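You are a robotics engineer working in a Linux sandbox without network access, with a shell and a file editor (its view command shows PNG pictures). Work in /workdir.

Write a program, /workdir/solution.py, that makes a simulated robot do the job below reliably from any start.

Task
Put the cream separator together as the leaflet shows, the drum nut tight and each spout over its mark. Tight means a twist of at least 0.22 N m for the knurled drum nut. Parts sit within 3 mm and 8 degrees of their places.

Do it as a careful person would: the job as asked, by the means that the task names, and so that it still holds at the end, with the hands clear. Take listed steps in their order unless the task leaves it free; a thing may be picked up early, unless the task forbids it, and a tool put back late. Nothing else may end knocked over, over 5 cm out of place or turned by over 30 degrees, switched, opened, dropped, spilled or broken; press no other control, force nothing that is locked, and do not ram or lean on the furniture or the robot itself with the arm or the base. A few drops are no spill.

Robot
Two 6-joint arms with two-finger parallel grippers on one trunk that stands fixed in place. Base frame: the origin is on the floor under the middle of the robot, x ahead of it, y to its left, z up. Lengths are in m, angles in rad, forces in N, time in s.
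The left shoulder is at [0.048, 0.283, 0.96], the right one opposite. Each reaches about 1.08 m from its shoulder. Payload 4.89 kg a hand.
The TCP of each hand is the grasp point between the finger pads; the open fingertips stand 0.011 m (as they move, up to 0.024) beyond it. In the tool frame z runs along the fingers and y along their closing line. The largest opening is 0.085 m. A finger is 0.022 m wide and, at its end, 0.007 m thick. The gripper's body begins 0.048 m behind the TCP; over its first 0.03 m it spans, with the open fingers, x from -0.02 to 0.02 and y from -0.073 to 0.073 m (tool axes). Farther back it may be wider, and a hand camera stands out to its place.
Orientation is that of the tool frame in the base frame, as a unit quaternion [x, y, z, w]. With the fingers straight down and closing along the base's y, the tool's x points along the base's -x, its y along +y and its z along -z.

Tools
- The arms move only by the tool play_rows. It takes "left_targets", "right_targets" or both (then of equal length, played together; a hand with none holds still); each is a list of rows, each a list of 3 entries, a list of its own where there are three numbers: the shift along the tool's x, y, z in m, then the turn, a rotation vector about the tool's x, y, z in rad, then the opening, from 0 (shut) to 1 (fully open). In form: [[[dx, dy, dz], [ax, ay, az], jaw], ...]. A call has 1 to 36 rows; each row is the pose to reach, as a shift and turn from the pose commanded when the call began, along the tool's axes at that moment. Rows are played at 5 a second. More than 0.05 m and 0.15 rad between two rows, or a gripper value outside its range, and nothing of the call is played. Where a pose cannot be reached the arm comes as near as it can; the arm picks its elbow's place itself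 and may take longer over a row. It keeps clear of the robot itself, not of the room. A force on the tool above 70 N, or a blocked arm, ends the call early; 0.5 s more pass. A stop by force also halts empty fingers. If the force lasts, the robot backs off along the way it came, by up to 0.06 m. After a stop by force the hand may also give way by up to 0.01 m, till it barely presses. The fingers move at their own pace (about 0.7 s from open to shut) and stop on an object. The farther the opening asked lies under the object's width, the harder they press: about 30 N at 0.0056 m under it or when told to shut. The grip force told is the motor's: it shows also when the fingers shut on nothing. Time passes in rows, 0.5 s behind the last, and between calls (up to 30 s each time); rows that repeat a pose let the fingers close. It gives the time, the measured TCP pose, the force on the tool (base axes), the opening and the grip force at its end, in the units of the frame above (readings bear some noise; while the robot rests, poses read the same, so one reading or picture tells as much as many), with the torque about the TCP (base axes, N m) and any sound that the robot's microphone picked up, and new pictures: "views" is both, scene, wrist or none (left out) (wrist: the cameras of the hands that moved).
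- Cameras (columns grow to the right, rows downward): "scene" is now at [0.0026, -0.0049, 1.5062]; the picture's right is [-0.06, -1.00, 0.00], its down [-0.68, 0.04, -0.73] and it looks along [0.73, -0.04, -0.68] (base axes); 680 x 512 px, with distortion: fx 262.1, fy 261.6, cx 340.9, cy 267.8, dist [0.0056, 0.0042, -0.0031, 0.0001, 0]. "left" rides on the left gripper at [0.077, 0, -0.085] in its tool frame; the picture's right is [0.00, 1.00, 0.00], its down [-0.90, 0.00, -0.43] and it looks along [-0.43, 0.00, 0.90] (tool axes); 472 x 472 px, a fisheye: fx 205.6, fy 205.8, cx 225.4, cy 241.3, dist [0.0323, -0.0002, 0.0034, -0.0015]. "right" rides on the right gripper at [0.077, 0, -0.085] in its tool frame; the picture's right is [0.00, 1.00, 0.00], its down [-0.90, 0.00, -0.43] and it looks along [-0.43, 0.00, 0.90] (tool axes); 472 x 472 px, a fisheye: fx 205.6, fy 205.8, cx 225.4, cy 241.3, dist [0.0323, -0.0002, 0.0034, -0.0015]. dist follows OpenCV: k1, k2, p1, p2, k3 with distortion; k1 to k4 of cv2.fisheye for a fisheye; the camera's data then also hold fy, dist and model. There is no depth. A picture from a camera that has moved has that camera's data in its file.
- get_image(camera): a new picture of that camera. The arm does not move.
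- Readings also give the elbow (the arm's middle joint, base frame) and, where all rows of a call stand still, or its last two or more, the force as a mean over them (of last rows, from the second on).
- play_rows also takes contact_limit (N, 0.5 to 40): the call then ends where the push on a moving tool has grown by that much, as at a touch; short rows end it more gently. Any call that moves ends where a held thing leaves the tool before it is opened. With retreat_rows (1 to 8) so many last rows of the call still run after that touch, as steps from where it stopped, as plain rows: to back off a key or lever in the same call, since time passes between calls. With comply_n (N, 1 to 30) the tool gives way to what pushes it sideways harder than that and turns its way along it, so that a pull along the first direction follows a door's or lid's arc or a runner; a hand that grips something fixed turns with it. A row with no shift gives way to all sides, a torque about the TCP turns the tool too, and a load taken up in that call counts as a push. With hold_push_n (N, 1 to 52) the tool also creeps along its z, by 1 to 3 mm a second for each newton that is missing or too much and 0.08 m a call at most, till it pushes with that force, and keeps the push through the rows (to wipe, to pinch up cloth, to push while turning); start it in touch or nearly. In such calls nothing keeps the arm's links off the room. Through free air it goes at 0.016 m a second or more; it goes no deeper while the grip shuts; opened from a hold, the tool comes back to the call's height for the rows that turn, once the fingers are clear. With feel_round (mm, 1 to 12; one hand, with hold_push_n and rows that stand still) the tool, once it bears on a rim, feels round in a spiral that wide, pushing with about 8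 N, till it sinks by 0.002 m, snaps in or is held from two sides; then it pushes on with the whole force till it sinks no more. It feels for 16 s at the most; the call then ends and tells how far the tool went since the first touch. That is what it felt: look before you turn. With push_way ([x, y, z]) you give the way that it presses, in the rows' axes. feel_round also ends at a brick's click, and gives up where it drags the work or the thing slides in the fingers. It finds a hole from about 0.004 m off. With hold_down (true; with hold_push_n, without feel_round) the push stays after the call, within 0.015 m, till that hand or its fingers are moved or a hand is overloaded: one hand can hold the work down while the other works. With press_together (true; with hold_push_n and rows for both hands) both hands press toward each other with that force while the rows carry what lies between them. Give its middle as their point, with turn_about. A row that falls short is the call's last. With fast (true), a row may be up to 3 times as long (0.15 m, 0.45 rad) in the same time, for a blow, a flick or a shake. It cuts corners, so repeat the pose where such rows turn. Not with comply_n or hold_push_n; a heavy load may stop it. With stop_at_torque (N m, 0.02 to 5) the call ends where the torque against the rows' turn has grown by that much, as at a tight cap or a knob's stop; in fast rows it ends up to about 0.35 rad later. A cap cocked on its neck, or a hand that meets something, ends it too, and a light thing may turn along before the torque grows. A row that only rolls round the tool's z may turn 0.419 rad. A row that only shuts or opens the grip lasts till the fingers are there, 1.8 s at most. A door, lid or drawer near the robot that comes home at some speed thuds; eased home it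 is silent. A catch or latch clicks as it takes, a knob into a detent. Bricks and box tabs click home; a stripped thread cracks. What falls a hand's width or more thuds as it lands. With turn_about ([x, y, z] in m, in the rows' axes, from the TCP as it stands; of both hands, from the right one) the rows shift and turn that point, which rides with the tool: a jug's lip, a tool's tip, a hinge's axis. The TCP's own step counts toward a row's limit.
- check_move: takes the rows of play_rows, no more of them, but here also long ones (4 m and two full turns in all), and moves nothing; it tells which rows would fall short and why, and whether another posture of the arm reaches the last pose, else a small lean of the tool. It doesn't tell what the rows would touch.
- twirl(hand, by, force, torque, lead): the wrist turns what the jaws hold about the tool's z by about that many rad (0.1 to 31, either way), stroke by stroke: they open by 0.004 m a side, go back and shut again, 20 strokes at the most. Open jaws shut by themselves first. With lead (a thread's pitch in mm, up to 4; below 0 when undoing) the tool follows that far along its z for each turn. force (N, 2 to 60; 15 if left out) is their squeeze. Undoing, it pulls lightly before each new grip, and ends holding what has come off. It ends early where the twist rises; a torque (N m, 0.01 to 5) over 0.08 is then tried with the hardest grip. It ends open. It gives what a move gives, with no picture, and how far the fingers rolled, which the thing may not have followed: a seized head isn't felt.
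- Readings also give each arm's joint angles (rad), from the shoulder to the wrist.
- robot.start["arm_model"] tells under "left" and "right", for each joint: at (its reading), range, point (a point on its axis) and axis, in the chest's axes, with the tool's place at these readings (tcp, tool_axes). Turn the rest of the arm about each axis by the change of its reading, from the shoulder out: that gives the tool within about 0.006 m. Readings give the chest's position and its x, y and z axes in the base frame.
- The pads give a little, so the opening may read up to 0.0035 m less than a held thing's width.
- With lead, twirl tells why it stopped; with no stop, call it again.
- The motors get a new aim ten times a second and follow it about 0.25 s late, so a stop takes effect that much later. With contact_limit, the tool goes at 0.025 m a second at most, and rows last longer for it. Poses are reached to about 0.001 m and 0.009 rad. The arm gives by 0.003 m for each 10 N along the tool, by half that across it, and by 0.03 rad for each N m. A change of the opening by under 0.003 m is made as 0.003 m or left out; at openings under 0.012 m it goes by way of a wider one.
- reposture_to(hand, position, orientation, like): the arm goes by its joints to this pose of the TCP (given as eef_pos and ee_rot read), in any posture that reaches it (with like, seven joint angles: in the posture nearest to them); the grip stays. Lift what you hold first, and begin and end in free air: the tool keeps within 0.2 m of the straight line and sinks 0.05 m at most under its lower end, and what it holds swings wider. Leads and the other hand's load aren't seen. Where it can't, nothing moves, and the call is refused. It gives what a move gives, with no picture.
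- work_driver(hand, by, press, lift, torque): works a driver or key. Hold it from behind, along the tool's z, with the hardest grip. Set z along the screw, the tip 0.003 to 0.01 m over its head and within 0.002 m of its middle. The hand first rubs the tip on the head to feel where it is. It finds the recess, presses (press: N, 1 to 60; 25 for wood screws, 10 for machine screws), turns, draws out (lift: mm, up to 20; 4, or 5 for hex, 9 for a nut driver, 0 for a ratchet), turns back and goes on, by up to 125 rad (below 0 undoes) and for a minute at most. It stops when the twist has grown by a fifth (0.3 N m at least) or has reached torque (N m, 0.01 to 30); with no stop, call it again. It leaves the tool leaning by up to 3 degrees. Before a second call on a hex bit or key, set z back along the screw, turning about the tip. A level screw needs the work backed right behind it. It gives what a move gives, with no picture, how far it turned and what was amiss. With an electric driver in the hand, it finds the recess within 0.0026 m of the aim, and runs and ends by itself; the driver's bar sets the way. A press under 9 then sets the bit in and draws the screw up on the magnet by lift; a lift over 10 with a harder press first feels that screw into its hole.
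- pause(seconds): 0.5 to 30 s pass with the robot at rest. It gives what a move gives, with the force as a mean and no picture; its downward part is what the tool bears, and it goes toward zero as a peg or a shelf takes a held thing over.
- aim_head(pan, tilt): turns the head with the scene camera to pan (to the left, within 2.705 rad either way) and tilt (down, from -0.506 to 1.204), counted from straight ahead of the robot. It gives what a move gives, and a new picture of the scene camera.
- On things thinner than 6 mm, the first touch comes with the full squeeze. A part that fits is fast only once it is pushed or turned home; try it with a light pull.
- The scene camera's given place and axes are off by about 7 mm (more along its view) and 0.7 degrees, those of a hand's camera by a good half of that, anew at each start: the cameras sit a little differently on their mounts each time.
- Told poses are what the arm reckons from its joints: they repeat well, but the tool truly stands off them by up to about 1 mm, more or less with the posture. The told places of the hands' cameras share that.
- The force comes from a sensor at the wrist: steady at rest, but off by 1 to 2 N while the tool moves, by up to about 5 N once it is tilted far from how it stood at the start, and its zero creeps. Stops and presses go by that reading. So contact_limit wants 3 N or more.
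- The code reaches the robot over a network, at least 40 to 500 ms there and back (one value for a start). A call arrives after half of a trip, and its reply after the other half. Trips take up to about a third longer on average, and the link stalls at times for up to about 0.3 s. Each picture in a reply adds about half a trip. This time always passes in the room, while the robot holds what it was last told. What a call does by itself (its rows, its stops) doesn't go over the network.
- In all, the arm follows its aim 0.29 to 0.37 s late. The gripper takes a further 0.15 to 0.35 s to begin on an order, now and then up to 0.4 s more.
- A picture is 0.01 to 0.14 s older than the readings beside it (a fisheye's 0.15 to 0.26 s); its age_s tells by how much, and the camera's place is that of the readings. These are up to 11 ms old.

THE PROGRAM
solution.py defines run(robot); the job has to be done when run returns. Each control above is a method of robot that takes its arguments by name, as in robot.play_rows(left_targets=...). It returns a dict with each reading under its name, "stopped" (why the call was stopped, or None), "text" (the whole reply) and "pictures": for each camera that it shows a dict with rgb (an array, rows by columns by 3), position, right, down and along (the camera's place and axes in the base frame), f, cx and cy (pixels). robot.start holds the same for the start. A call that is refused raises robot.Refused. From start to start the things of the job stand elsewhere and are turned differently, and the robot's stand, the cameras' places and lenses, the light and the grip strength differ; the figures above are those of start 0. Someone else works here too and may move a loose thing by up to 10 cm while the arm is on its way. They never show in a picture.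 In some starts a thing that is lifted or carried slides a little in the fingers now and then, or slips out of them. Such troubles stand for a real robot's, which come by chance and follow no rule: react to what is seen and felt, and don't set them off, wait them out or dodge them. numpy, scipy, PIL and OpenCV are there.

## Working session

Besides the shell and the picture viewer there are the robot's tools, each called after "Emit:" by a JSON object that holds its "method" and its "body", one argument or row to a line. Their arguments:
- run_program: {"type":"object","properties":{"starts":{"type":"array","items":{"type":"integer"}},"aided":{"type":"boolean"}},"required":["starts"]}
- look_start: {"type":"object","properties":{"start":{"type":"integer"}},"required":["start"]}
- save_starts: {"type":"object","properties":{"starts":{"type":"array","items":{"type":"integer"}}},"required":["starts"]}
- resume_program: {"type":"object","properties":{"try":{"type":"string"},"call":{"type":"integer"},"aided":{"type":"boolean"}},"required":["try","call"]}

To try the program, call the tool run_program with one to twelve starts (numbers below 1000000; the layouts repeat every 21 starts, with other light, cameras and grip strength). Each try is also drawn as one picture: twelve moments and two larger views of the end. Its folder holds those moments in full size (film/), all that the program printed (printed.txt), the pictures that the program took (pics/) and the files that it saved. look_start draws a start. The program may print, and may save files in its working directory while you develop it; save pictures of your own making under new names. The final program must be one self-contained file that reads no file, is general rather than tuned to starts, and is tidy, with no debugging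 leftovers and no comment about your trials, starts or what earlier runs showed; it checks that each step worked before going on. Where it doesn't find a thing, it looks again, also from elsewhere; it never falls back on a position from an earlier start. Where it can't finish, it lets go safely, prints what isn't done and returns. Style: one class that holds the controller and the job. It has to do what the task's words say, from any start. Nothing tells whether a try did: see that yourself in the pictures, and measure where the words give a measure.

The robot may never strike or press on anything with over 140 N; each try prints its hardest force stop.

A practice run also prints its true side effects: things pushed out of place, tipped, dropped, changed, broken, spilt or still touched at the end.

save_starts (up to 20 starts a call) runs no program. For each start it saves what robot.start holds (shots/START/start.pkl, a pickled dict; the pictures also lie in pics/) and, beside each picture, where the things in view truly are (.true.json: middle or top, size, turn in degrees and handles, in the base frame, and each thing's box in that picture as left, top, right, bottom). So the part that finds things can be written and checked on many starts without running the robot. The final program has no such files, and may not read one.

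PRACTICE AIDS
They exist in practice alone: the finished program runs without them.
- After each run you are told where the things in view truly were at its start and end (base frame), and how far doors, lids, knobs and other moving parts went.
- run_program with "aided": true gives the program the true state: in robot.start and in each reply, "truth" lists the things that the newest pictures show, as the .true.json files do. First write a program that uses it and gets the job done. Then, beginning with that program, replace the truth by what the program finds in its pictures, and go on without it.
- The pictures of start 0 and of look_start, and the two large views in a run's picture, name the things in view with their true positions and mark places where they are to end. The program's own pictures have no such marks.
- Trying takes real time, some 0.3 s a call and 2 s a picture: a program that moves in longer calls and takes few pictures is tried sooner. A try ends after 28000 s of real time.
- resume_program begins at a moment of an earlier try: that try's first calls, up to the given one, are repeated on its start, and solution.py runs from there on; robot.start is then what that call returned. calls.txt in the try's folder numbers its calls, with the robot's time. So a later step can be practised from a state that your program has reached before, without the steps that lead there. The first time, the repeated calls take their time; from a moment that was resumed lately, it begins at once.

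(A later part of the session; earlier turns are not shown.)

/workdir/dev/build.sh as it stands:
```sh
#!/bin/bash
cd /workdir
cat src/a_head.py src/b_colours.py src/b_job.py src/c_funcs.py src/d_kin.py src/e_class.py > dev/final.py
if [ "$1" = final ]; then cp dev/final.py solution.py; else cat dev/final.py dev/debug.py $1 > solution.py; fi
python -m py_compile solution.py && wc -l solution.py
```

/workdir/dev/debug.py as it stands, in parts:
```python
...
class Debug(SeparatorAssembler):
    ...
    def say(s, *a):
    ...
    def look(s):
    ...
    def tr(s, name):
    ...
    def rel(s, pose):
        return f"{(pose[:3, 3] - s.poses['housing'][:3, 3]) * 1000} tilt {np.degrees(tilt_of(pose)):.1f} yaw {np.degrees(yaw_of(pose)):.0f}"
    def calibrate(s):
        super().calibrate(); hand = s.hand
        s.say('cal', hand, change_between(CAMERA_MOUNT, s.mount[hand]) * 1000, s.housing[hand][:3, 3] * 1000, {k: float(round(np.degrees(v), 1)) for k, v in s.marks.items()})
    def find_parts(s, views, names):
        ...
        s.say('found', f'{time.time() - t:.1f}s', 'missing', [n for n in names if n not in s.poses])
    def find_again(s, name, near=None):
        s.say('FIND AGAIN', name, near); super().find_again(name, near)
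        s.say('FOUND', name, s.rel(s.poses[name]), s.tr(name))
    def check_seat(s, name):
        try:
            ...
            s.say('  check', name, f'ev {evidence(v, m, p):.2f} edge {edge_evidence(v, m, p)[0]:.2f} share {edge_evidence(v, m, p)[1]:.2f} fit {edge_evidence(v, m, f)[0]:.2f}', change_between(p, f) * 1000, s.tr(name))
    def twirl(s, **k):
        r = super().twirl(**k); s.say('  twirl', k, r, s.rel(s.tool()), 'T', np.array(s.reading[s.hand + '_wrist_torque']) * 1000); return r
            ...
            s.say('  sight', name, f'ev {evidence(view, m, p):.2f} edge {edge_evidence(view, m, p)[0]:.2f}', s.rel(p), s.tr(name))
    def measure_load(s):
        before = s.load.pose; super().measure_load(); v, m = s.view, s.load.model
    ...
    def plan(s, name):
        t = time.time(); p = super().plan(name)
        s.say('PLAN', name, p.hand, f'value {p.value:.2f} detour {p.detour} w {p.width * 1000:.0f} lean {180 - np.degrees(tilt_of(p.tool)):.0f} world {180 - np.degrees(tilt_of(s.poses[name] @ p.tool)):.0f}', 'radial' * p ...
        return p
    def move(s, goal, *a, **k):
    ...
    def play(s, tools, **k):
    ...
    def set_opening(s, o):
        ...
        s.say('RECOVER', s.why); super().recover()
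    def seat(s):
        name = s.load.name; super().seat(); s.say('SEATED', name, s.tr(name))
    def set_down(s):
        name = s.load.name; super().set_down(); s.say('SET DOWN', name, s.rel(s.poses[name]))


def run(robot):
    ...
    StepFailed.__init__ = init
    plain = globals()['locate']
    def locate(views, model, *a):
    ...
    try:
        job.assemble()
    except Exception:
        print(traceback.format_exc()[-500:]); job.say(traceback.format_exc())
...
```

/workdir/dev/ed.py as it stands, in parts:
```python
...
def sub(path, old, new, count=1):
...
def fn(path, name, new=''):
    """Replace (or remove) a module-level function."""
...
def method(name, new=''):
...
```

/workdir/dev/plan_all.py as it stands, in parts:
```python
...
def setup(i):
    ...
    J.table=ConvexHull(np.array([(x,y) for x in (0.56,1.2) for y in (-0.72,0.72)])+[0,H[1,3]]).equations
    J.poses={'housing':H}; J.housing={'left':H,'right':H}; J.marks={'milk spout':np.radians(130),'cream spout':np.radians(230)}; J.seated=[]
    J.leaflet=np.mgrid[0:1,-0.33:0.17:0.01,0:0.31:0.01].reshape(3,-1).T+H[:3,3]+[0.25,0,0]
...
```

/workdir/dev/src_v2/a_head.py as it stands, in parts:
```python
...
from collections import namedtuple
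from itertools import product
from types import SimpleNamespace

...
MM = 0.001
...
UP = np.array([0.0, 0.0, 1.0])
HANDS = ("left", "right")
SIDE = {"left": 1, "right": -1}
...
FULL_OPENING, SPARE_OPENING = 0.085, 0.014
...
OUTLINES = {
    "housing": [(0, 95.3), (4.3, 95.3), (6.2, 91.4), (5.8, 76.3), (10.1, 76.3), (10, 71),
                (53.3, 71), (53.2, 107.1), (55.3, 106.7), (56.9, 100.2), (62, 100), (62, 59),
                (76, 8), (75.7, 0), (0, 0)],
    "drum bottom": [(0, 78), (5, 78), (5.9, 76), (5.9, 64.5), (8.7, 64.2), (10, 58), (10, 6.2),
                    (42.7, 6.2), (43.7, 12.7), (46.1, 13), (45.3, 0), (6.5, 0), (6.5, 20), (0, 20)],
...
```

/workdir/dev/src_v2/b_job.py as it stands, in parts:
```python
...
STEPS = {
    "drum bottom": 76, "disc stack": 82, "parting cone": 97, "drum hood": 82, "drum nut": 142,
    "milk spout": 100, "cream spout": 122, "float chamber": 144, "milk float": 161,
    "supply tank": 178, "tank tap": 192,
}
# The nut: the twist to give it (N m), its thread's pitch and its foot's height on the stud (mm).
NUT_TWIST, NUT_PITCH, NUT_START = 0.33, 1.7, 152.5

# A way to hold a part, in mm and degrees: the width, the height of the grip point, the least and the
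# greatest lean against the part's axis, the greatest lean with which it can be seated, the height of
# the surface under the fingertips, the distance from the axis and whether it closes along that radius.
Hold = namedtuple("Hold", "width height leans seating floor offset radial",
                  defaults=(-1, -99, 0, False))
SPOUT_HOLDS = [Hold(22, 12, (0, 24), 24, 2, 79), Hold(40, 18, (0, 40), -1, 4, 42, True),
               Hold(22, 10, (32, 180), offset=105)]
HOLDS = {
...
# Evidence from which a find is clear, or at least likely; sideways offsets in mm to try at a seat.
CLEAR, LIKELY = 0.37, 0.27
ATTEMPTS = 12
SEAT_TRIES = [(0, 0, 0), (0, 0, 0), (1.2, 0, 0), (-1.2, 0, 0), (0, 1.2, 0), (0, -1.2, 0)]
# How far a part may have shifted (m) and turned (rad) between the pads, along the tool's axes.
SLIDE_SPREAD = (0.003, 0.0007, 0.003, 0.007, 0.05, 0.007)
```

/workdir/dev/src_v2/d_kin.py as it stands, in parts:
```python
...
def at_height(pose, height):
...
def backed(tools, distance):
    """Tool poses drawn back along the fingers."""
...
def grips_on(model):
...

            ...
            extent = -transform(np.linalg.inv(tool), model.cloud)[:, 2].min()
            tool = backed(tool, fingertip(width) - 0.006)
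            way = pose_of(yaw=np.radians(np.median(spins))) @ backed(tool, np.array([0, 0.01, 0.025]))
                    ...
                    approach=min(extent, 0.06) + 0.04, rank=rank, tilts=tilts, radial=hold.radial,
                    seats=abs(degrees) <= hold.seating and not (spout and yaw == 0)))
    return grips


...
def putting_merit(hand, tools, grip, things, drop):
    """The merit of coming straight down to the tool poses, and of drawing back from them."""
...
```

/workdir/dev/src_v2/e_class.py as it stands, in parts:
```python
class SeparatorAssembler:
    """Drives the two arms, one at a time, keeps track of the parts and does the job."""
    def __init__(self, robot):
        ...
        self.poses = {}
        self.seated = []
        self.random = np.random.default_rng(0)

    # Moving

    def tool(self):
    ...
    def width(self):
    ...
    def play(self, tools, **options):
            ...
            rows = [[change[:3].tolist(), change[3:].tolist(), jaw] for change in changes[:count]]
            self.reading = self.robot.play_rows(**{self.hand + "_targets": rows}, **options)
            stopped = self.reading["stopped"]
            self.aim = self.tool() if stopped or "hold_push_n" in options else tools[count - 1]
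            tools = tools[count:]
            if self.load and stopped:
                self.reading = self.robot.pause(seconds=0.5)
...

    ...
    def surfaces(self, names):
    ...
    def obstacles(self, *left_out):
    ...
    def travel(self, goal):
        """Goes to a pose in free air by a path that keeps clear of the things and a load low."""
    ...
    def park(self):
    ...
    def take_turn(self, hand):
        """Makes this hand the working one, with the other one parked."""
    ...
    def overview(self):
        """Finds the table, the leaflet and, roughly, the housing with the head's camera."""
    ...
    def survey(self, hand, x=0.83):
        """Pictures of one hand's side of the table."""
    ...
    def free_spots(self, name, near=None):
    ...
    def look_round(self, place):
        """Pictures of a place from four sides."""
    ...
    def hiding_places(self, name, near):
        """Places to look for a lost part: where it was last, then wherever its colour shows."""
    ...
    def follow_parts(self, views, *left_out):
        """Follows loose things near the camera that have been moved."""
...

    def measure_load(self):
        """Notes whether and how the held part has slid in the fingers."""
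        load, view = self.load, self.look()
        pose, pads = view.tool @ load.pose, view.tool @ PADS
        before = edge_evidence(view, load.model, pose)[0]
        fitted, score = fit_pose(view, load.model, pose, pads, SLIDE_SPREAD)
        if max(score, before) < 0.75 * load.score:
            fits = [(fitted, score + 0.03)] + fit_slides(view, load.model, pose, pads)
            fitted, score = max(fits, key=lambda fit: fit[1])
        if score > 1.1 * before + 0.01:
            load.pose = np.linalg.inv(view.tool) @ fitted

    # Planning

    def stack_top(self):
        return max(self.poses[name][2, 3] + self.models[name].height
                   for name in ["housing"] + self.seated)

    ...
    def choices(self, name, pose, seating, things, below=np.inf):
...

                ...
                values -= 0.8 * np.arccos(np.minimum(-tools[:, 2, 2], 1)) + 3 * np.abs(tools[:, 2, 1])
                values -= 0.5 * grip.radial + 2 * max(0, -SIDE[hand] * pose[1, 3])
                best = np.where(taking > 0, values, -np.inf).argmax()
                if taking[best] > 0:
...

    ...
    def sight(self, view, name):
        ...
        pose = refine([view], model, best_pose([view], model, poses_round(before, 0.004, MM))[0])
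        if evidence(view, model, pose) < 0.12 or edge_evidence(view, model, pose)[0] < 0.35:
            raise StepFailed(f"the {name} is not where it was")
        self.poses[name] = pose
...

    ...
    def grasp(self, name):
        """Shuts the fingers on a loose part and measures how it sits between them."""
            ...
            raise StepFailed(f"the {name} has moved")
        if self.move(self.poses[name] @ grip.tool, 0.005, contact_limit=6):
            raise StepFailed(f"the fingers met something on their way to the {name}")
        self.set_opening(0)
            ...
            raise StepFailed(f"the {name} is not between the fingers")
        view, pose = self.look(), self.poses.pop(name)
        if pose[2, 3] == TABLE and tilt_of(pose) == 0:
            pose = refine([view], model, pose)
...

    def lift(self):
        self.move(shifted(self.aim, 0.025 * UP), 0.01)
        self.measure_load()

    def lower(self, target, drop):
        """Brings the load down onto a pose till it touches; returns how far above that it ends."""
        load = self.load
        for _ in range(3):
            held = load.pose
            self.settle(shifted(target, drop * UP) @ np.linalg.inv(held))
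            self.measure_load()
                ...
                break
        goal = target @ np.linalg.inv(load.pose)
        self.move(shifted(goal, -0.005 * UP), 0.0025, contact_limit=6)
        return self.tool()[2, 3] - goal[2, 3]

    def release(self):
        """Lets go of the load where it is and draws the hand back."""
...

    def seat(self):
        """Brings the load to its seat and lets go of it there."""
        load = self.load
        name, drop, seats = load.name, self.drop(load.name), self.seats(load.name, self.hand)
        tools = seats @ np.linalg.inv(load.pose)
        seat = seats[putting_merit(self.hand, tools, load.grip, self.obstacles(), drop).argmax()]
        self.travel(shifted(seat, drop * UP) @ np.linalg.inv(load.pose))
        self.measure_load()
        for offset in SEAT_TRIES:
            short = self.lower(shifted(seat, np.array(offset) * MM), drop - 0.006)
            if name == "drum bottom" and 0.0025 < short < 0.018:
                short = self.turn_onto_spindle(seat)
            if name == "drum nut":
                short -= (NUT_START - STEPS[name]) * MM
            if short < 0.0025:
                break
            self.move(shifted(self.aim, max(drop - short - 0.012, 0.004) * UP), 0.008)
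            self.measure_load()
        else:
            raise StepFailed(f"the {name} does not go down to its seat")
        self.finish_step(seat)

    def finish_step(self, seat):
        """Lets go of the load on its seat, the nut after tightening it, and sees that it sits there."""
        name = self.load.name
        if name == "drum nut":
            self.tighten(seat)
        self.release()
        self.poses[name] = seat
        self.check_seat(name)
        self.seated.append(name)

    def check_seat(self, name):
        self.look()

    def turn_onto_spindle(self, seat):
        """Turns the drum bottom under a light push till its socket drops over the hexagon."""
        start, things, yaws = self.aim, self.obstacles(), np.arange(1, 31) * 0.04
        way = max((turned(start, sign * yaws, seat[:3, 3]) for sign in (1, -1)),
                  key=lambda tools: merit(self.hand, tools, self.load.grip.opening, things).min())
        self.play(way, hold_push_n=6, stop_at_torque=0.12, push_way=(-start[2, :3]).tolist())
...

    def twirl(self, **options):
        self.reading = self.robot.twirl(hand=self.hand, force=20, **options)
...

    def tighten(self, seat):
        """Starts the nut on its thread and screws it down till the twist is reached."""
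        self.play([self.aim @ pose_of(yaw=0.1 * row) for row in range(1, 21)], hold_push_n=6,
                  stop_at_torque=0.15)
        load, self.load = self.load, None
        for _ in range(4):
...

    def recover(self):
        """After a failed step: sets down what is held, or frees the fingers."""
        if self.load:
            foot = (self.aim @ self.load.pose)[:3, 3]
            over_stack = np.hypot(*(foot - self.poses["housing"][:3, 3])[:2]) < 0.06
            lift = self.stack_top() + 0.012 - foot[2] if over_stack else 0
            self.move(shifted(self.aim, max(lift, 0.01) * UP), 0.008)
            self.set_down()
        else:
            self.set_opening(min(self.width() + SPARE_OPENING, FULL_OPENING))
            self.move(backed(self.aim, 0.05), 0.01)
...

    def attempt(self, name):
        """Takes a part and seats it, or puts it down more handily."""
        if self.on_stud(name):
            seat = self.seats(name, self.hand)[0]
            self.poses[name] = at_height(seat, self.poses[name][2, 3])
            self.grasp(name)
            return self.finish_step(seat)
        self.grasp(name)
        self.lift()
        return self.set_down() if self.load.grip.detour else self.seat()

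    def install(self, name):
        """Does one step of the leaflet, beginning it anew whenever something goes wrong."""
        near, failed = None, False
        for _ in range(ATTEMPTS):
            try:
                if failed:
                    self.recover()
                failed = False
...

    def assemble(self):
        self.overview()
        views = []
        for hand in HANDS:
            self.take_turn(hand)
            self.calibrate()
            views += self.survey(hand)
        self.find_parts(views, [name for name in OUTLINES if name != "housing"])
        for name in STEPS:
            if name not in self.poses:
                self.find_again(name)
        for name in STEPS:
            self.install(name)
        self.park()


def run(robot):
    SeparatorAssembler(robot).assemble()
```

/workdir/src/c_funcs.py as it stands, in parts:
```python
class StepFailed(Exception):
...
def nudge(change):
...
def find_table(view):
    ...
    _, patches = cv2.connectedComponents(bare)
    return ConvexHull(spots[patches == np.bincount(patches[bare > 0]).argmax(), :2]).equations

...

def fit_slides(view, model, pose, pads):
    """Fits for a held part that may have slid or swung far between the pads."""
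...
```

```bash
cd /workdir; python - <<'E'
exec(open('dev/ed.py').read())
sub('b_job','''# the surface under the fingertips, the distance from the axis and whether it closes along that radius.
Hold = namedtuple("Hold", "width height leans seating floor offset radial",
                  defaults=(-1, -99, 0, False))
SPOUT_HOLDS = [Hold(22, 12, (0, 24), 24, 2, 79), Hold(40, 18, (0, 40), -1, 4, 42, True),
               Hold(22, 10, (32, 180), offset=105)]''','''# the surface under the fingertips, the distance from the axis, whether it closes along that radius
# and how far the fingertips reach past the grip point.
Hold = namedtuple("Hold", "width height leans seating floor offset radial depth",
                  defaults=(-1, -99, 0, False, 6))
SPOUT_HOLDS = [Hold(22, 12, (0, 24), 24, 2, 79), Hold(22, 10, (32, 180), offset=105),
               Hold(42.5, 24.5, (0, 48), offset=40.7, radial=True, depth=14)]''')
sub('d_kin','fingertip(width) - 0.006)','fingertip(width) - hold.depth * MM)')
sub('d_kin','''seats=abs(degrees) <= hold.seating and not (spout and yaw == 0)))''','''seats=abs(degrees) <= hold.seating, handicap=0.5 * (hold.radial or yaw == np.pi)))''')
sub('b_job','''SLIDE_SPREAD = (0.003, 0.0007, 0.003, 0.007, 0.05, 0.007)''','''SLIDE_SPREAD = np.array([0.003, 0.0007, 0.003, 0.007, 0.05, 0.007])''')
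sub('b_job','''CLEAR, LIKELY = 0.37, 0.27''','''CLEAR, LIKELY, FAINT = 0.37, 0.27, 0.18''')
fn('c_funcs','fit_slides','''
def fit_slides(view, model, pose, pads, spread):
    """Fits for a held part that may have slid or swung far between the pads."""
    slides = nudge([spread * (x / 2, 0, z / 2, 0, 0.8 * pitch, 0)
                    for x, z, pitch in product(range(-5, 6), range(-3, 9), range(-8, 9))])
    poses, rough = pads @ slides @ np.linalg.inv(pads) @ pose, blurred(view)
    scores = np.concatenate([edge_evidence(rough, model, batch)[0]
                             for batch in np.array_split(poses, 8)])
    return [fit_pose(view, model, start, pads, spread) for start in poses[np.argsort(-scores)[:8]]]
''')
method('measure_load','''
    def measure_load(self):
        """Notes whether and how the held part has slid in the fingers.

        The small dark nut shows too little of itself to tell more than a slide along them.
        """
        load, view = self.load, self.look()
        pose, pads = view.tool @ load.pose, view.tool @ PADS
        spread = SLIDE_SPREAD * ((0.01, 0.01, 1, 0.01, 0.01, 0.01) if load.name == "drum nut" else 1)
        before = edge_evidence(view, load.model, pose)[0]
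        fitted, score = fit_pose(view, load.model, pose, pads, spread)
        if max(score, before) < 0.75 * load.score:
            fits = [(fitted, score + 0.03)] + fit_slides(view, load.model, pose, pads, spread)
            fitted, score = max(fits, key=lambda fit: fit[1])
        if score > 1.1 * before + 0.01:
            load.pose = np.linalg.inv(view.tool) @ fitted
''')
method('find_again','''
    def find_near(self, name, place):
        """Looks at a place from all sides; returns the likeliest pose of the part and its evidence."""
        model, views = self.models[name], self.look_round(place)
        self.follow_parts(views, name)
        others = [other for other in self.poses if other != name]
        known = self.surfaces(others)
        views = [without_edges_of(hidden_by(view, known),
                                  [(self.models[other], self.poses[other]) for other in others])
                 for view in views]
        over_seat = np.arange(0, max(self.drop(name), MM), MM)[:, None] * UP
        guesses = [shifted(self.seats(name, self.hand)[0], over_seat)]
        if len(self.free_spots(name, place)):
            guesses.append(search(views, model, self.free_spots(name, place))[0][None])
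        poses, scores = locate(views, model, place, relief_of(known), guesses, self.random)
        for refuted in self.refuted:
            scores[np.abs(poses - refuted)[:, :3, 2:].max(1) @ (1, 30) < 0.6] *= 0.6
        return poses[scores.argmax()], scores.max()

    def find_again(self, name, near=None):
        """Looks for a lost part, however it lies. Meanwhile room is left for it on top of the stack."""
        self.poses[name] = at_height(self.poses["housing"], self.stack_top())
        visited, best, best_score = [], None, FAINT
        for count, place in enumerate(self.hiding_places(name, near)):
            if all(np.hypot(*(place - other)[:2]) > 0.04 for other in visited):
                visited.append(place)
                pose, score = self.find_near(name, place)
                if score > best_score:
                    best, best_score = pose, score
            if best_score > (CLEAR if count < 3 else LIKELY if count < 6 else FAINT):
                self.poses[name] = levelled(self.models[name], best)
                return
        del self.poses[name]
        raise StepFailed(f"the {name} is not to be seen")
''')
sub('e_class','''        self.seated = []
''','''        self.seated = []
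        self.refuted = []
        self.failed_grips = []
''')
sub('e_class','''            self.reading = self.robot.play_rows(**{self.hand + "_targets": rows}, **options)
''','''            try:
                self.reading = self.robot.play_rows(**{self.hand + "_targets": rows}, **options)
            except self.robot.Refused as refusal:
                raise StepFailed(f"a move was refused ({refusal})") from refusal
''')
sub('e_class','''                values -= 0.5 * grip.radial + 2 * max(0, -SIDE[hand] * pose[1, 3])
''','''                values -= grip.handicap + 2 * max(0, -SIDE[hand] * pose[1, 3])
                for failed in self.failed_grips:
                    values -= np.exp(-((tools - failed)[:, :3, :3] ** 2).sum((1, 2)) / 0.2)
''')
sub('e_class','''edge_evidence(view, model, pose)[0] < 0.35:
''','''edge_evidence(view, model, pose)[0] < 0.4:
            self.refuted.append(before)
''')
sub('e_class','''        if self.move(self.poses[name] @ grip.tool, 0.005, contact_limit=6):
''','''        self.failed_grips.append(self.poses[name] @ grip.tool)
        if self.move(self.poses[name] @ grip.tool, 0.005, contact_limit=6):
''')
sub('e_class','''        view, pose = self.look(), self.poses.pop(name)
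''','''        self.failed_grips.pop()
        view, pose = self.look(), self.poses.pop(name)
''')
method('lift','''
    def lift(self):
        """Raises the load till it is clear of what it lay on or in."""
        points = transform(self.aim @ self.load.pose, self.models[self.load.name].cloud)
        sunk = -height_over(relief_of(self.obstacles().data), points).min()
        guard = {"contact_limit": 20} if sunk > 0.005 else {}
        if self.move(shifted(self.aim, max(sunk + 0.012, 0.025) * UP), 0.01, **guard):
            raise StepFailed(f"the {self.load.name} is caught")
        self.measure_load()
''')
method('seat','''
    def seat(self):
        """Brings the load to its seat and lets go of it there."""
        load = self.load
        name, drop, seats = load.name, self.drop(load.name), self.seats(load.name, self.hand)
        tools = seats @ np.linalg.inv(load.pose)
        seat = seats[putting_merit(self.hand, tools, load.grip, self.obstacles(), drop).argmax()]
        self.travel(shifted(seat, drop * UP) @ np.linalg.inv(load.pose))
        self.measure_load()
        for offset in SEAT_TRIES:
            short = self.lower(shifted(seat, np.array(offset) * MM), drop - 0.006)
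            if name == "drum bottom" and 0.0025 < short < 0.018:
                short = self.turn_onto_spindle(seat)
            if self.start_thread(short) if name == "drum nut" else short < 0.0045:
                return self.finish_step(seat)
            self.move(shifted(self.aim, max(drop - short - 0.012, 0.004) * UP), 0.008)
            self.measure_load()
        raise StepFailed(f"the {name} does not go down to its seat")
''')
method('finish_step','''
    def finish_step(self, seat):
        """Lets go of the load on its seat, the nut after tightening it, and sees that it sits there."""
        name = self.load.name
        if name == "drum nut":
            self.tighten(seat)
        self.release()
        view, model = self.look(), self.models[name]
        fits = [fit_freely([view], model, shifted(seat, height * UP)) for height in (0, 0.005, 0.01)]
        scores = edge_evidence(view, model, np.array(fits))[0] + (0.04, 0, 0)
        if scores.max() < 0.45 or not self.in_place(name, fits[scores.argmax()]):
            raise StepFailed(f"the {name} does not seem to sit in its place")
        self.note_seated(name, seat)

    def note_seated(self, name, seat):
        self.poses[name], self.refuted, self.failed_grips = seat, [], []
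        self.seated.append(name)
''')
method('check_seat')
sub('e_class','''    def twirl(self, **options):''','''    def weight(self):
        """The downward force on the tool at rest."""
        self.reading = self.robot.pause(seconds=0.6)
        return -self.reading[self.hand + "_contact_force"][2]

    def start_thread(self, short):
        """Turns the nut on the stud's end; returns whether it then holds against a light pull."""
        if short > (NUT_START - STEPS["drum nut"] + 4.5) * MM:
            return False
        start = self.aim
        self.play([start @ pose_of(yaw=0.1 * row) for row in range(1, 21)], hold_push_n=6,
                  stop_at_torque=0.15)
        turned_in = self.aim
        self.move(shifted(turned_in, 0.003 * UP), 0.002)
        if self.weight() > self.load.weight + PULL:
            self.move(turned_in, 0.002)
            return True
        self.move(shifted(start, 0.003 * UP))
        return False

    def twirl(self, **options):''')
sub('e_class','''        """Starts the nut on its thread and screws it down till the twist is reached."""
        self.play([self.aim @ pose_of(yaw=0.1 * row) for row in range(1, 21)], hold_push_n=6,
                  stop_at_torque=0.15)
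''','''        """Screws the nut down till the twist is reached."""
''')
sub('e_class','''        goal = target @ np.linalg.inv(load.pose)
''','''        goal = target @ np.linalg.inv(load.pose)
        if load.name == "drum nut":
            load.weight = self.weight()
''')
sub('b_job','''NUT_TWIST, NUT_PITCH, NUT_START = 0.33, 1.7, 152.5
''','''NUT_TWIST, NUT_PITCH, NUT_START = 0.33, 1.7, 152.5
PULL = -99
''')
method('recover','''
    def recover(self):
        """After a failed step: sets down what is held, or frees the fingers."""
        if self.load:
            self.lift()
            self.set_down()
        else:
            self.set_opening(min(self.width() + SPARE_OPENING, FULL_OPENING))
            self.move(backed(self.aim, 0.05), 0.01)
''')
method('on_stud','''
    def in_place(self, name, pose, slack=0.004):
        """Whether a part at this pose is over its seat and no higher above that than slack."""
        offset = (pose - self.seats(name, self.hand)[0])[:3, 3]
        turn = wrap(yaw_of(pose) - self.marks.get(name, yaw_of(pose)))
        return np.hypot(*offset[:2]) < 0.003 and offset[2] < slack and max(tilt_of(pose), abs(turn)) < 0.09
''')
method('attempt','''
    def attempt(self, name):
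        """Takes a part and seats it, or puts it down more handily, unless it is there already."""
        pose, seat = self.poses[name], self.seats(name, self.hand)[0]
        if name == "drum nut" and self.in_place(name, pose, (NUT_START - STEPS[name] + 1) * MM):
            self.poses[name] = at_height(seat, pose[2, 3])
            self.grasp(name)
            self.finish_step(seat)
        elif self.in_place(name, pose):
            self.note_seated(name, seat)
        else:
            self.grasp(name)
            self.lift()
            if self.load.grip.detour:
                self.set_down()
            else:
                self.seat()
''')
method('assemble','''
    def assemble(self):
        self.overview()
        views = []
        for hand in HANDS:
            self.take_turn(hand)
            self.calibrate()
            views += self.survey(hand)
        self.find_parts(views, [name for name in OUTLINES if name != "housing"])
        for name in STEPS:
            if name not in self.poses:
                with suppress(StepFailed):
                    self.find_again(name)
        for name in STEPS:
            self.install(name)

    def run(self):
        try:
            self.assemble()
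        except (StepFailed, self.robot.Refused) as failure:
            print(f"Stopped: {failure}.")
            print("Not in place:", ", ".join(name for name in STEPS if name not in self.seated))
            with suppress(StepFailed, self.robot.Refused):
                self.recover()
        with suppress(StepFailed):
            self.park()
''')
sub('e_class','SeparatorAssembler(robot).assemble()','SeparatorAssembler(robot).run()')
sub('a_head','from itertools import product\n','from contextlib import suppress\nfrom itertools import product\n')

s=open('dev/debug.py').read()
a=s.index("    def check_seat(s"); b=s.index("    def twirl(s")
s=s[:a]+'''    def finish_step(s, seat):
        name = s.load.name
        try:
            super().finish_step(seat)
        finally:
            v, m, p = s.view, s.models[name], seat; f = fit_freely([v], m, p)
            s.say('  check', name, f'edge {edge_evidence(v, m, p)[0]:.2f} share {edge_evidence(v, m, p)[1]:.2f} fit {edge_evidence(v, m, f)[0]:.2f}', change_between(p, f) * 1000, s.tr(name))
    def weight(s):
        w = super().weight(); s.say('  weight', w, s.rel(s.tool())); return w
    def note_seated(s, name, seat):
        super().note_seated(name, seat); s.say('SEATED', name, s.tr(name))
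    def find_near(s, name, place):
        t = time.time(); pose, score = super().find_near(name, place)
        s.say('  locate', name, f'{score:.2f}', s.rel(pose), s.tr(name), f'{time.time() - t:.1f}s'); return pose, score
'''+s[b:]
a=s.index("    def seat(s)"); b=s.index("    def set_down(s)"); s=s[:a]+s[b:]
a=s.index("    plain = globals()"); b=s.index("    try:\n        job.assemble()"); s=s[:a]+s[b:]
s=s.replace("job.assemble()","job.run()").replace("'radial' * p.radial","'radial' * p.radial, 'handicap' * (p.handicap > 0)")
open('dev/debug.py','w').write(s)
E
sed -i 's/J.seated=\[\]$/J.seated=[]/' dev/plan_all.py; dev/build.sh; export OMP_NUM_THREADS=1; (timeout 550 python dev/plan_all.py 0 2 4 6 9 13 > dev/o1.txt 2>&1 &  timeout 550 python dev/plan_all.py 1 3 5 7 8 18 > dev/o2.txt 2>&1; wait); cat dev/o1.txt dev/o2.txt | sed 's/\[0\.[0-9 .-]*\] dr/ dr/' | cut -c1-420
```

```text
1794 solution.py
init 3.5
0 H[0.8 0. ] [ 0.59 -0.61  1.24  0.64] drbot:l8w20^8/1.6 dista:l0w28^0/0.8 pacon:l0w33^0/1.0 drhoo:l0w42^0/1.1 drnut:l0w36^0/1.1 mispo:r0w22^0/1.3 crspo:l0w22^0/1.3 flcha:r0w58^0/1.8 miflo:l0w14^0/0.6 sutan:r0w20^0/1.7 tatap:r16w26^16/1.5 6
2 H[0.8 0. ] [ 0.57 -0.6   1.24  0.63] drbot:r0w20^0/1.8 dista:l0w28^0/0.8 pacon:l0w33^0/1.0 drhoo:l16w42^16/0.9 drnut:l0w36^0/1.1 mispo:r0w22^0/1.4 crspo:l16w22^16/1.0 flcha:r0w58^0/1.8 miflo:l0w14^0/0.6 sutan:r0w20^0/1.7 tatap:r16w26^16/1.5 7
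4 H[ 0.8 -0.1] [ 0.57 -0.71  1.24  0.53] drbot:r16w20^16/1.5 dista:l8w28^8/0.7 pacon:l8w33^8/0.9 drhoo:r0w42^0/1.1 drnut:l0w36^0/-2.9>0,0^0> r0w36^0/0.6 mispo:r0w22^0/1.3 crspo:l16w42^16/-3.6>0,0^16> r16w22^16/0.6 flcha:r0w58^0/1.7 miflo:l8w14^8/0.5 sutan:r0w20^0/1.8 tatap:r8w26^8/1.6 9
6 H[ 0.8  -0.05] [ 0.59 -0.69  1.24  0.57] drbot:l0w20^0/1.7 dista:r0w28^0/0.8 pacon:l0w33^0/1.0 drhoo:l0w42^0/1.0 drnut:l-40w36^40/-3.8>0,0^40> l0w36^0/1.0 mispo:r0w22^0/1.3 crspo:l0w22^0/1.3 flcha:r0w58^0/1.8 miflo:l16w14^16/0.4 sutan:r0w20^0/1.8 tatap:r64w26^20/1.4 9
9 H[ 0.85 -0.  ] [ 0.62 -0.63  1.24  0.63] drbot:l8w20^8/1.6 dista:l8w28^8/0.7 pacon:l8w33^8/0.9 drhoo:l8w42^8/1.0 drnut:l0w36^0/0.7 mispo:r0w22^0/1.3 crspo:l32w42^32/-3.8>0,0^32> l8w22^8/0.8 flcha:r8w58^8/1.6 miflo:l8w14^8/0.5 sutan:r8w20^8/1.6 tatap:r24w26^24/1.4 8
13 H[ 0.8 -0.1] [ 0.59 -0.71  1.24  0.54] drbot:r0w20^0/1.8 dista:l8w28^8/0.7 pacon:l8w33^8/0.9 drhoo:l8w42^8/1.0 drnut:l0w36^0/-2.9>0,0^0> r0w36^0/0.6 mispo:r0w22^0/1.3 crspo:l-48w42^48/-4.3>0,0^48> r0w22^0/1.1 flcha:r0w58^0/1.8 miflo:l8w14^8/0.5 sutan:r0w20^0/1.8 tatap:r0w26^0/1.7 8
init 3.5
1 H[0.8 0. ] [ 0.58 -0.2   1.24  0.63] drbot:l0w20^0/1.8 dista:l0w28^0/0.8 pacon:l0w33^0/1.0 drhoo:l8w42^8/1.0 drnut:l0w36^0/1.1 mispo:r0w22^0/1.3 crspo:l8w22^8/0.8 flcha:r0w58^0/1.8 miflo:l0w14^0/0.6 sutan:r0w20^0/1.7 tatap:r16w26^16/1.5 6
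3 H[0.8 0. ] [ 0.58 -0.63  1.24  0.63] drbot:l0w20^0/1.8 dista:l16w28^16/0.6 pacon:l0w33^0/1.0 drhoo:r0w42^0/1.1 drnut:l0w36^0/1.1 mispo:r0w22^0/1.3 crspo:l24w42^24/-3.7>0,0^24> l0w22^0/1.3 flcha:r8w58^8/1.6 miflo:l0w14^0/0.6 sutan:r0w20^0/1.7 tatap:r16w26^16/1.5 8
5 H[0.8  0.05] [ 0.57 -0.56  1.24  0.69] drbot:l0w20^0/1.8 dista:l0w28^0/0.8 pacon:l0w33^0/1.0 drhoo:l8w42^8/1.0 drnut:l0w36^0/1.1 mispo:r0w22^0/1.3 crspo:l0w22^0/1.3 flcha:r16w58^16/1.5 miflo:l0w14^0/0.6 sutan:r8w20^8/1.6 tatap:r16w26^16/1.5 6
7 H[0.8 0. ] [ 0.59 -0.63  1.24  0.65] drbot:l0w20^0/1.8 dista:l0w28^0/0.8 pacon:l0w33^0/1.0 drhoo:l0w42^0/1.1 drnut:l0w36^0/1.1 mispo:r0w22^0/1.4 crspo:l-24w22^24/1.2 flcha:r0w58^0/1.8 miflo:l0w14^0/0.6 sutan:r0w20^0/1.7 tatap:r16w26^16/1.5 7
8 H[0.8  0.05] [ 0.57 -0.57  1.24  0.67] drbot:l16w20^16/1.5 dista:l0w28^0/0.8 pacon:l0w33^0/1.0 drhoo:l0w42^0/1.1 drnut:l0w36^0/1.1 mispo:r0w22^0/1.4 crspo:l24w22^24/0.4 flcha:r8w58^8/1.6 miflo:l0w14^0/0.6 sutan:r8w20^8/1.6 tatap:r16w26^16/1.5 7
18 H[ 0.85 -0.05] [ 0.6  -0.69  1.24  0.59] drbot:l8w20^8/1.6 dista:l8w28^8/0.7 pacon:l8w33^8/0.9 drhoo:l16w42^16/0.9 drnut:r0w36^0/1.0 mispo:r0w22^0/1.3 crspo:l16w22^16/-3.6>0,0^16> r0w22^0/1.0 flcha:r0w58^0/1.7 miflo:l8w14^8/0.5 sutan:r8w20^8/1.6 tatap:r16w26^16/1.5 7
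```

```bash
cd /workdir; python - <<'E'
exec(open('dev/ed.py').read())
sub('b_job','Hold(42.5, 24.5, (0, 48)','Hold(42.5, 24.5, (0, 40)')
sub('c_funcs','''    return ConvexHull(spots[patches == np.bincount(patches[bare > 0]).argmax(), :2]).equations''','''    sizes = np.bincount(patches[bare > 0])
    return ConvexHull(spots[sizes[patches] > 0.1 * sizes.max(), :2]).equations''')
s=open('dev/debug.py').read()
s=s.replace("    def calibrate(s):\n","    def overview(s):\n        super().overview(); sp = table_spots(); sp = sp[inset(s.table, sp) > 0]; s.say('table', sp.min(0)[:2] * 1000, sp.max(0)[:2] * 1000, 'leaflet', s.leaflet.min(0)[:2] * 1000, s.leaflet.max(0)[:2] * 1000)\n    def calibrate(s):\n")
open('dev/debug.py','w').write(s)
E
dev/build.sh; cat > dev/t1.py <<'E'
exec(open('dev/lg.py').read())
for i in sorted(map(int,os.listdir('shots'))):
    st=pickle.load(open(f'shots/{i}/start.pkl','rb')); v=make_view(st['pictures']['scene']); T=find_table(v)
    sp=table_spots(); sp=sp[inset(T,sp)>0]; print(i,np.r_[sp.min(0)[:2],sp.max(0)[:2]],end='; ')
E
python dev/t1.py
```

```text
1797 solution.py
0 [ 0.59 -0.61  1.24  0.64]; 1 [ 0.58 -0.63  1.24  0.63]; 2 [ 0.57 -0.6   1.24  0.63]; 3 [ 0.58 -0.63  1.24  0.63]; 4 [ 0.57 -0.71  1.24  0.53]; 5 [ 0.57 -0.56  1.24  0.69]; 6 [ 0.59 -0.69  1.24  0.57]; 7 [ 0.59 -0.63  1.24  0.65]; 8 [ 0.57 -0.57  1.24  0.67]; 9 [ 0.62 -0.63  1.24  0.63]; 10 [ 0.58 -0.57  1.24  0.66]; 11 [ 0.57 -0.61  1.24  0.64]; 12 [ 0.59 -0.61  1.24  0.67]; 13 [ 0.59 -0.71  1.24  0.54]; 14 [ 0.58 -0.62  1.24  0.66]; 15 [ 0.57 -0.53  1.24  0.71]; 16 [ 0.58 -0.58  1.24  0.67]; 17 [ 0.57 -0.6   1.24  0.63]; 18 [ 0.6  -0.69  1.24  0.59]; 19 [ 0.59 -0.54  1.24  0.72]; 
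```

Emit:
{"method": "run_program", "body": {
  "starts": [0,4,6,9,13,3],
  "aided": true
}}

```text
start 0: the program ran to its end; ended at 859 s after 351 calls; force stops 0; side effects: none; picture: runs/013_start0/film.png
truly, at the start (base frame, m): drum bottom middle [0.929, 0.132, 0.779], turned -19.0 degrees; disc stack middle [0.759, 0.311, 0.764], turned -93.0 degrees; parting cone middle [0.653, 0.379, 0.758], turned 26.0 degrees; drum hood middle [0.731, 0.171, 0.77], turned -83.0 degrees; milk spout middle [0.672, -0.231, 0.754], turned 3.0 degrees; cream spout middle [0.971, 0.342, 0.754], turned -63.0 degrees; float chamber middle [0.855, -0.197, 0.76], turned 97.0 degrees; milk float middle [0.808, 0.419, 0.752], turned -101.0 degrees; supply tank middle [0.961, -0.466, 0.781], turned 110.0 degrees; tank tap middle [0.73, -0.507, 0.785], turned -147.0 degrees; knurled drum nut middle [0.804, 0.528, 0.747], turned -7.0 degrees; tap holder middle [0.695, -0.39, 0.756], turned -90.0 degrees
truly, at the end (base frame, m): milk spout middle [0.777, 0.028, 0.854], turned -140.0 degrees; cream spout middle [0.776, -0.027, 0.876], turned -40.0 degrees; float chamber middle [0.8, -0.001, 0.904], turned 117.0 degrees; milk float middle [0.8, 0.0, 0.913], turned -151.0 degrees; supply tank middle [0.8, -0.001, 0.959], turned 150.0 degrees; tank tap middle [0.8, -0.001, 0.977], turned -107.0 degrees; tap holder middle [0.695, -0.39, 0.756], turned -90.0 degrees
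Trying again: the parting cone is not between the fingers.
Trying again: the milk spout slipped out of the fingers.
seated 11 calls 351 time 859.1 real 1066

start 4: the program ran to its end; ended at 783 s after 331 calls; force stops 0; side effects: none; picture: runs/013_start4/film.png
truly, at the start (base frame, m): drum bottom middle [0.953, -0.057, 0.779], turned -24.0 degrees; disc stack middle [0.804, 0.156, 0.764], turned 84.0 degrees; parting cone middle [0.648, 0.327, 0.758], turned -32.0 degrees; drum hood middle [0.641, -0.061, 0.77], turned 108.0 degrees; milk spout middle [0.695, -0.303, 0.754], turned -38.0 degrees; cream spout middle [1.023, 0.126, 0.754], turned 108.0 degrees; float chamber middle [0.949, -0.292, 0.76], turned 96.0 degrees; milk float middle [0.751, 0.059, 0.752], turned 137.0 degrees; supply tank middle [0.862, -0.568, 0.781], turned 117.0 degrees; tank tap middle [0.974, -0.397, 0.785], turned 42.0 degrees; knurled drum nut middle [0.854, 0.338, 0.747], turned -42.0 degrees; tap holder middle [0.695, -0.49, 0.756], turned -90.0 degrees
truly, at the end (base frame, m): milk spout middle [0.778, -0.072, 0.854], turned -140.0 degrees; cream spout middle [0.777, -0.127, 0.876], turned -40.0 degrees; float chamber middle [0.8, -0.1, 0.904], turned 106.0 degrees; milk float middle [0.801, -0.1, 0.913], turned 117.0 degrees; supply tank middle [0.801, -0.1, 0.959], turned 148.0 degrees; tank tap middle [0.8, -0.1, 0.977], turned 12.0 degrees; tap holder middle [0.695, -0.49, 0.756], turned -90.0 degrees
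seated 11 calls 331 time 783.4 real 1022

start 6: the program ran to its end; ended at 863 s after 339 calls; force stops 0; side effects: none; picture: runs/013_start6/film.png
truly, at the start (base frame, m): drum bottom middle [0.662, 0.189, 0.779], turned 83.0 degrees; disc stack middle [0.661, -0.028, 0.764], turned -99.0 degrees; parting cone middle [0.67, 0.402, 0.758], turned -14.0 degrees; drum hood middle [0.778, 0.132, 0.77], turned 6.0 degrees; milk spout middle [0.7, -0.22, 0.754], turned 5.0 degrees; cream spout middle [0.927, 0.274, 0.754], turned -171.0 degrees; float chamber middle [0.862, -0.289, 0.76], turned -90.0 degrees; milk float middle [0.981, 0.087, 0.752], turned -81.0 degrees; supply tank middle [0.869, -0.533, 0.781], turned 162.0 degrees; tank tap middle [0.611, -0.356, 0.75], turned -155.0 degrees; knurled drum nut middle [1.057, 0.152, 0.747], turned 172.0 degrees; tap holder middle [0.663, -0.404, 0.756], turned -119.0 degrees
truly, at the end (base frame, m): milk spout middle [0.777, -0.023, 0.854], turned -140.0 degrees; cream spout middle [0.777, -0.077, 0.876], turned -40.0 degrees; float chamber middle [0.8, -0.05, 0.904], turned -69.0 degrees; milk float middle [0.8, -0.05, 0.913], turned -91.0 degrees; supply tank middle [0.8, -0.05, 0.959], turned -167.0 degrees; tank tap middle [0.8, -0.05, 0.977], turned 115.0 degrees; tap holder middle [0.663, -0.404, 0.756], turned -119.0 degrees
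seated 11 calls 339 time 863.4 real 1067

start 9: the program ran to its end; ended at 951 s after 366 calls; force stops 0; side effects: none; picture: runs/013_start9/film.png
truly, at the start (base frame, m): drum bottom middle [0.708, 0.2, 0.779], turned 155.0 degrees; disc stack middle [0.855, 0.229, 0.764], turned 97.0 degrees; parting cone middle [0.827, 0.524, 0.758], turned 133.0 degrees; drum hood middle [0.858, 0.119, 0.77], turned 94.0 degrees; milk spout middle [0.696, -0.033, 0.754], turned 176.0 degrees; cream spout middle [1.103, 0.292, 0.754], turned 107.0 degrees; float chamber middle [0.711, -0.255, 0.76], turned -11.0 degrees; milk float middle [0.839, 0.333, 0.752], turned 60.0 degrees; supply tank middle [0.961, -0.344, 0.781], turned 105.0 degrees; tank tap middle [0.809, -0.424, 0.785], turned 31.0 degrees; knurled drum nut middle [0.762, 0.349, 0.747], turned -36.0 degrees
truly, at the end (base frame, m): milk spout middle [0.827, 0.028, 0.854], turned -140.0 degrees; cream spout middle [0.827, -0.028, 0.876], turned -41.0 degrees; float chamber middle [0.85, -0.001, 0.904], turned 8.0 degrees; milk float middle [0.851, 0.0, 0.913], turned 40.0 degrees; supply tank middle [0.85, 0.0, 0.959], turned 132.0 degrees; tank tap middle [0.85, 0.0, 0.977], turned 61.0 degrees; tap holder middle [0.745, -0.39, 0.756], turned -90.0 degrees
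Trying again: the drum bottom slipped out of the fingers.
seated 11 calls 366 time 950.9 real 1176

start 13: the program ran to its end; ended at 836 s after 326 calls; force stops 0; side effects: none; picture: runs/013_start13/film.png
truly, at the start (base frame, m): drum bottom middle [0.671, -0.063, 0.779], turned -174.0 degrees; disc stack middle [0.639, 0.318, 0.764], turned -134.0 degrees; parting cone middle [0.701, 0.111, 0.758], turned 13.0 degrees; drum hood middle [0.833, 0.138, 0.77], turned 174.0 degrees; milk spout middle [0.671, -0.233, 0.754], turned 177.0 degrees; cream spout middle [1.075, 0.124, 0.754], turned -9.0 degrees; float chamber middle [0.938, -0.311, 0.76], turned -2.0 degrees; milk float middle [0.874, 0.38, 0.752], turned -71.0 degrees; supply tank middle [0.92, -0.572, 0.781], turned -110.0 degrees; tank tap middle [0.784, -0.36, 0.785], turned 43.0 degrees; knurled drum nut middle [0.843, 0.226, 0.747], turned 164.0 degrees; tap holder middle [0.695, -0.49, 0.756], turned -90.0 degrees
truly, at the end (base frame, m): milk spout middle [0.777, -0.071, 0.854], turned -141.0 degrees; cream spout middle [0.777, -0.126, 0.876], turned -41.0 degrees; float chamber middle [0.801, -0.1, 0.904], turned 8.0 degrees; milk float middle [0.799, -0.1, 0.913], turned -141.0 degrees; supply tank middle [0.8, -0.099, 0.959], turned -80.0 degrees; tank tap middle [0.799, -0.1, 0.977], turned 53.0 degrees; tap holder middle [0.695, -0.49, 0.756], turned -90.0 degrees
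seated 11 calls 326 time 835.8 real 1068

start 3: the program ran to its end; ended at 793 s after 305 calls; force stops 0; side effects: none; picture: runs/013_start3/film.png
truly, at the start (base frame, m): drum bottom middle [0.836, 0.144, 0.779], turned 70.0 degrees; disc stack middle [0.975, 0.091, 0.764], turned -38.0 degrees; parting cone middle [0.701, 0.41, 0.758], turned -84.0 degrees; drum hood middle [0.654, -0.008, 0.77], turned 109.0 degrees; milk spout middle [0.716, -0.236, 0.754], turned -109.0 degrees; cream spout middle [1.044, 0.327, 0.754], turned -18.0 degrees; float chamber middle [0.933, -0.176, 0.76], turned -122.0 degrees; milk float middle [0.87, 0.522, 0.752], turned 148.0 degrees; supply tank middle [0.86, -0.471, 0.781], turned -108.0 degrees; tank tap middle [0.948, -0.312, 0.785], turned 41.0 degrees; knurled drum nut middle [0.856, 0.317, 0.747], turned 21.0 degrees; tap holder middle [0.695, -0.39, 0.756], turned -90.0 degrees
truly, at the end (base frame, m): milk spout middle [0.778, 0.028, 0.854], turned -141.0 degrees; cream spout middle [0.776, -0.027, 0.876], turned -40.0 degrees; float chamber middle [0.8, 0.0, 0.904], turned -102.0 degrees; milk float middle [0.8, 0.0, 0.913], turned 108.0 degrees; supply tank middle [0.8, -0.001, 0.959], turned -68.0 degrees; tank tap middle [0.799, -0.001, 0.977], turned 71.0 degrees; tap holder middle [0.695, -0.39, 0.756], turned -90.0 degrees
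seated 11 calls 305 time 792.9 real 1014
```

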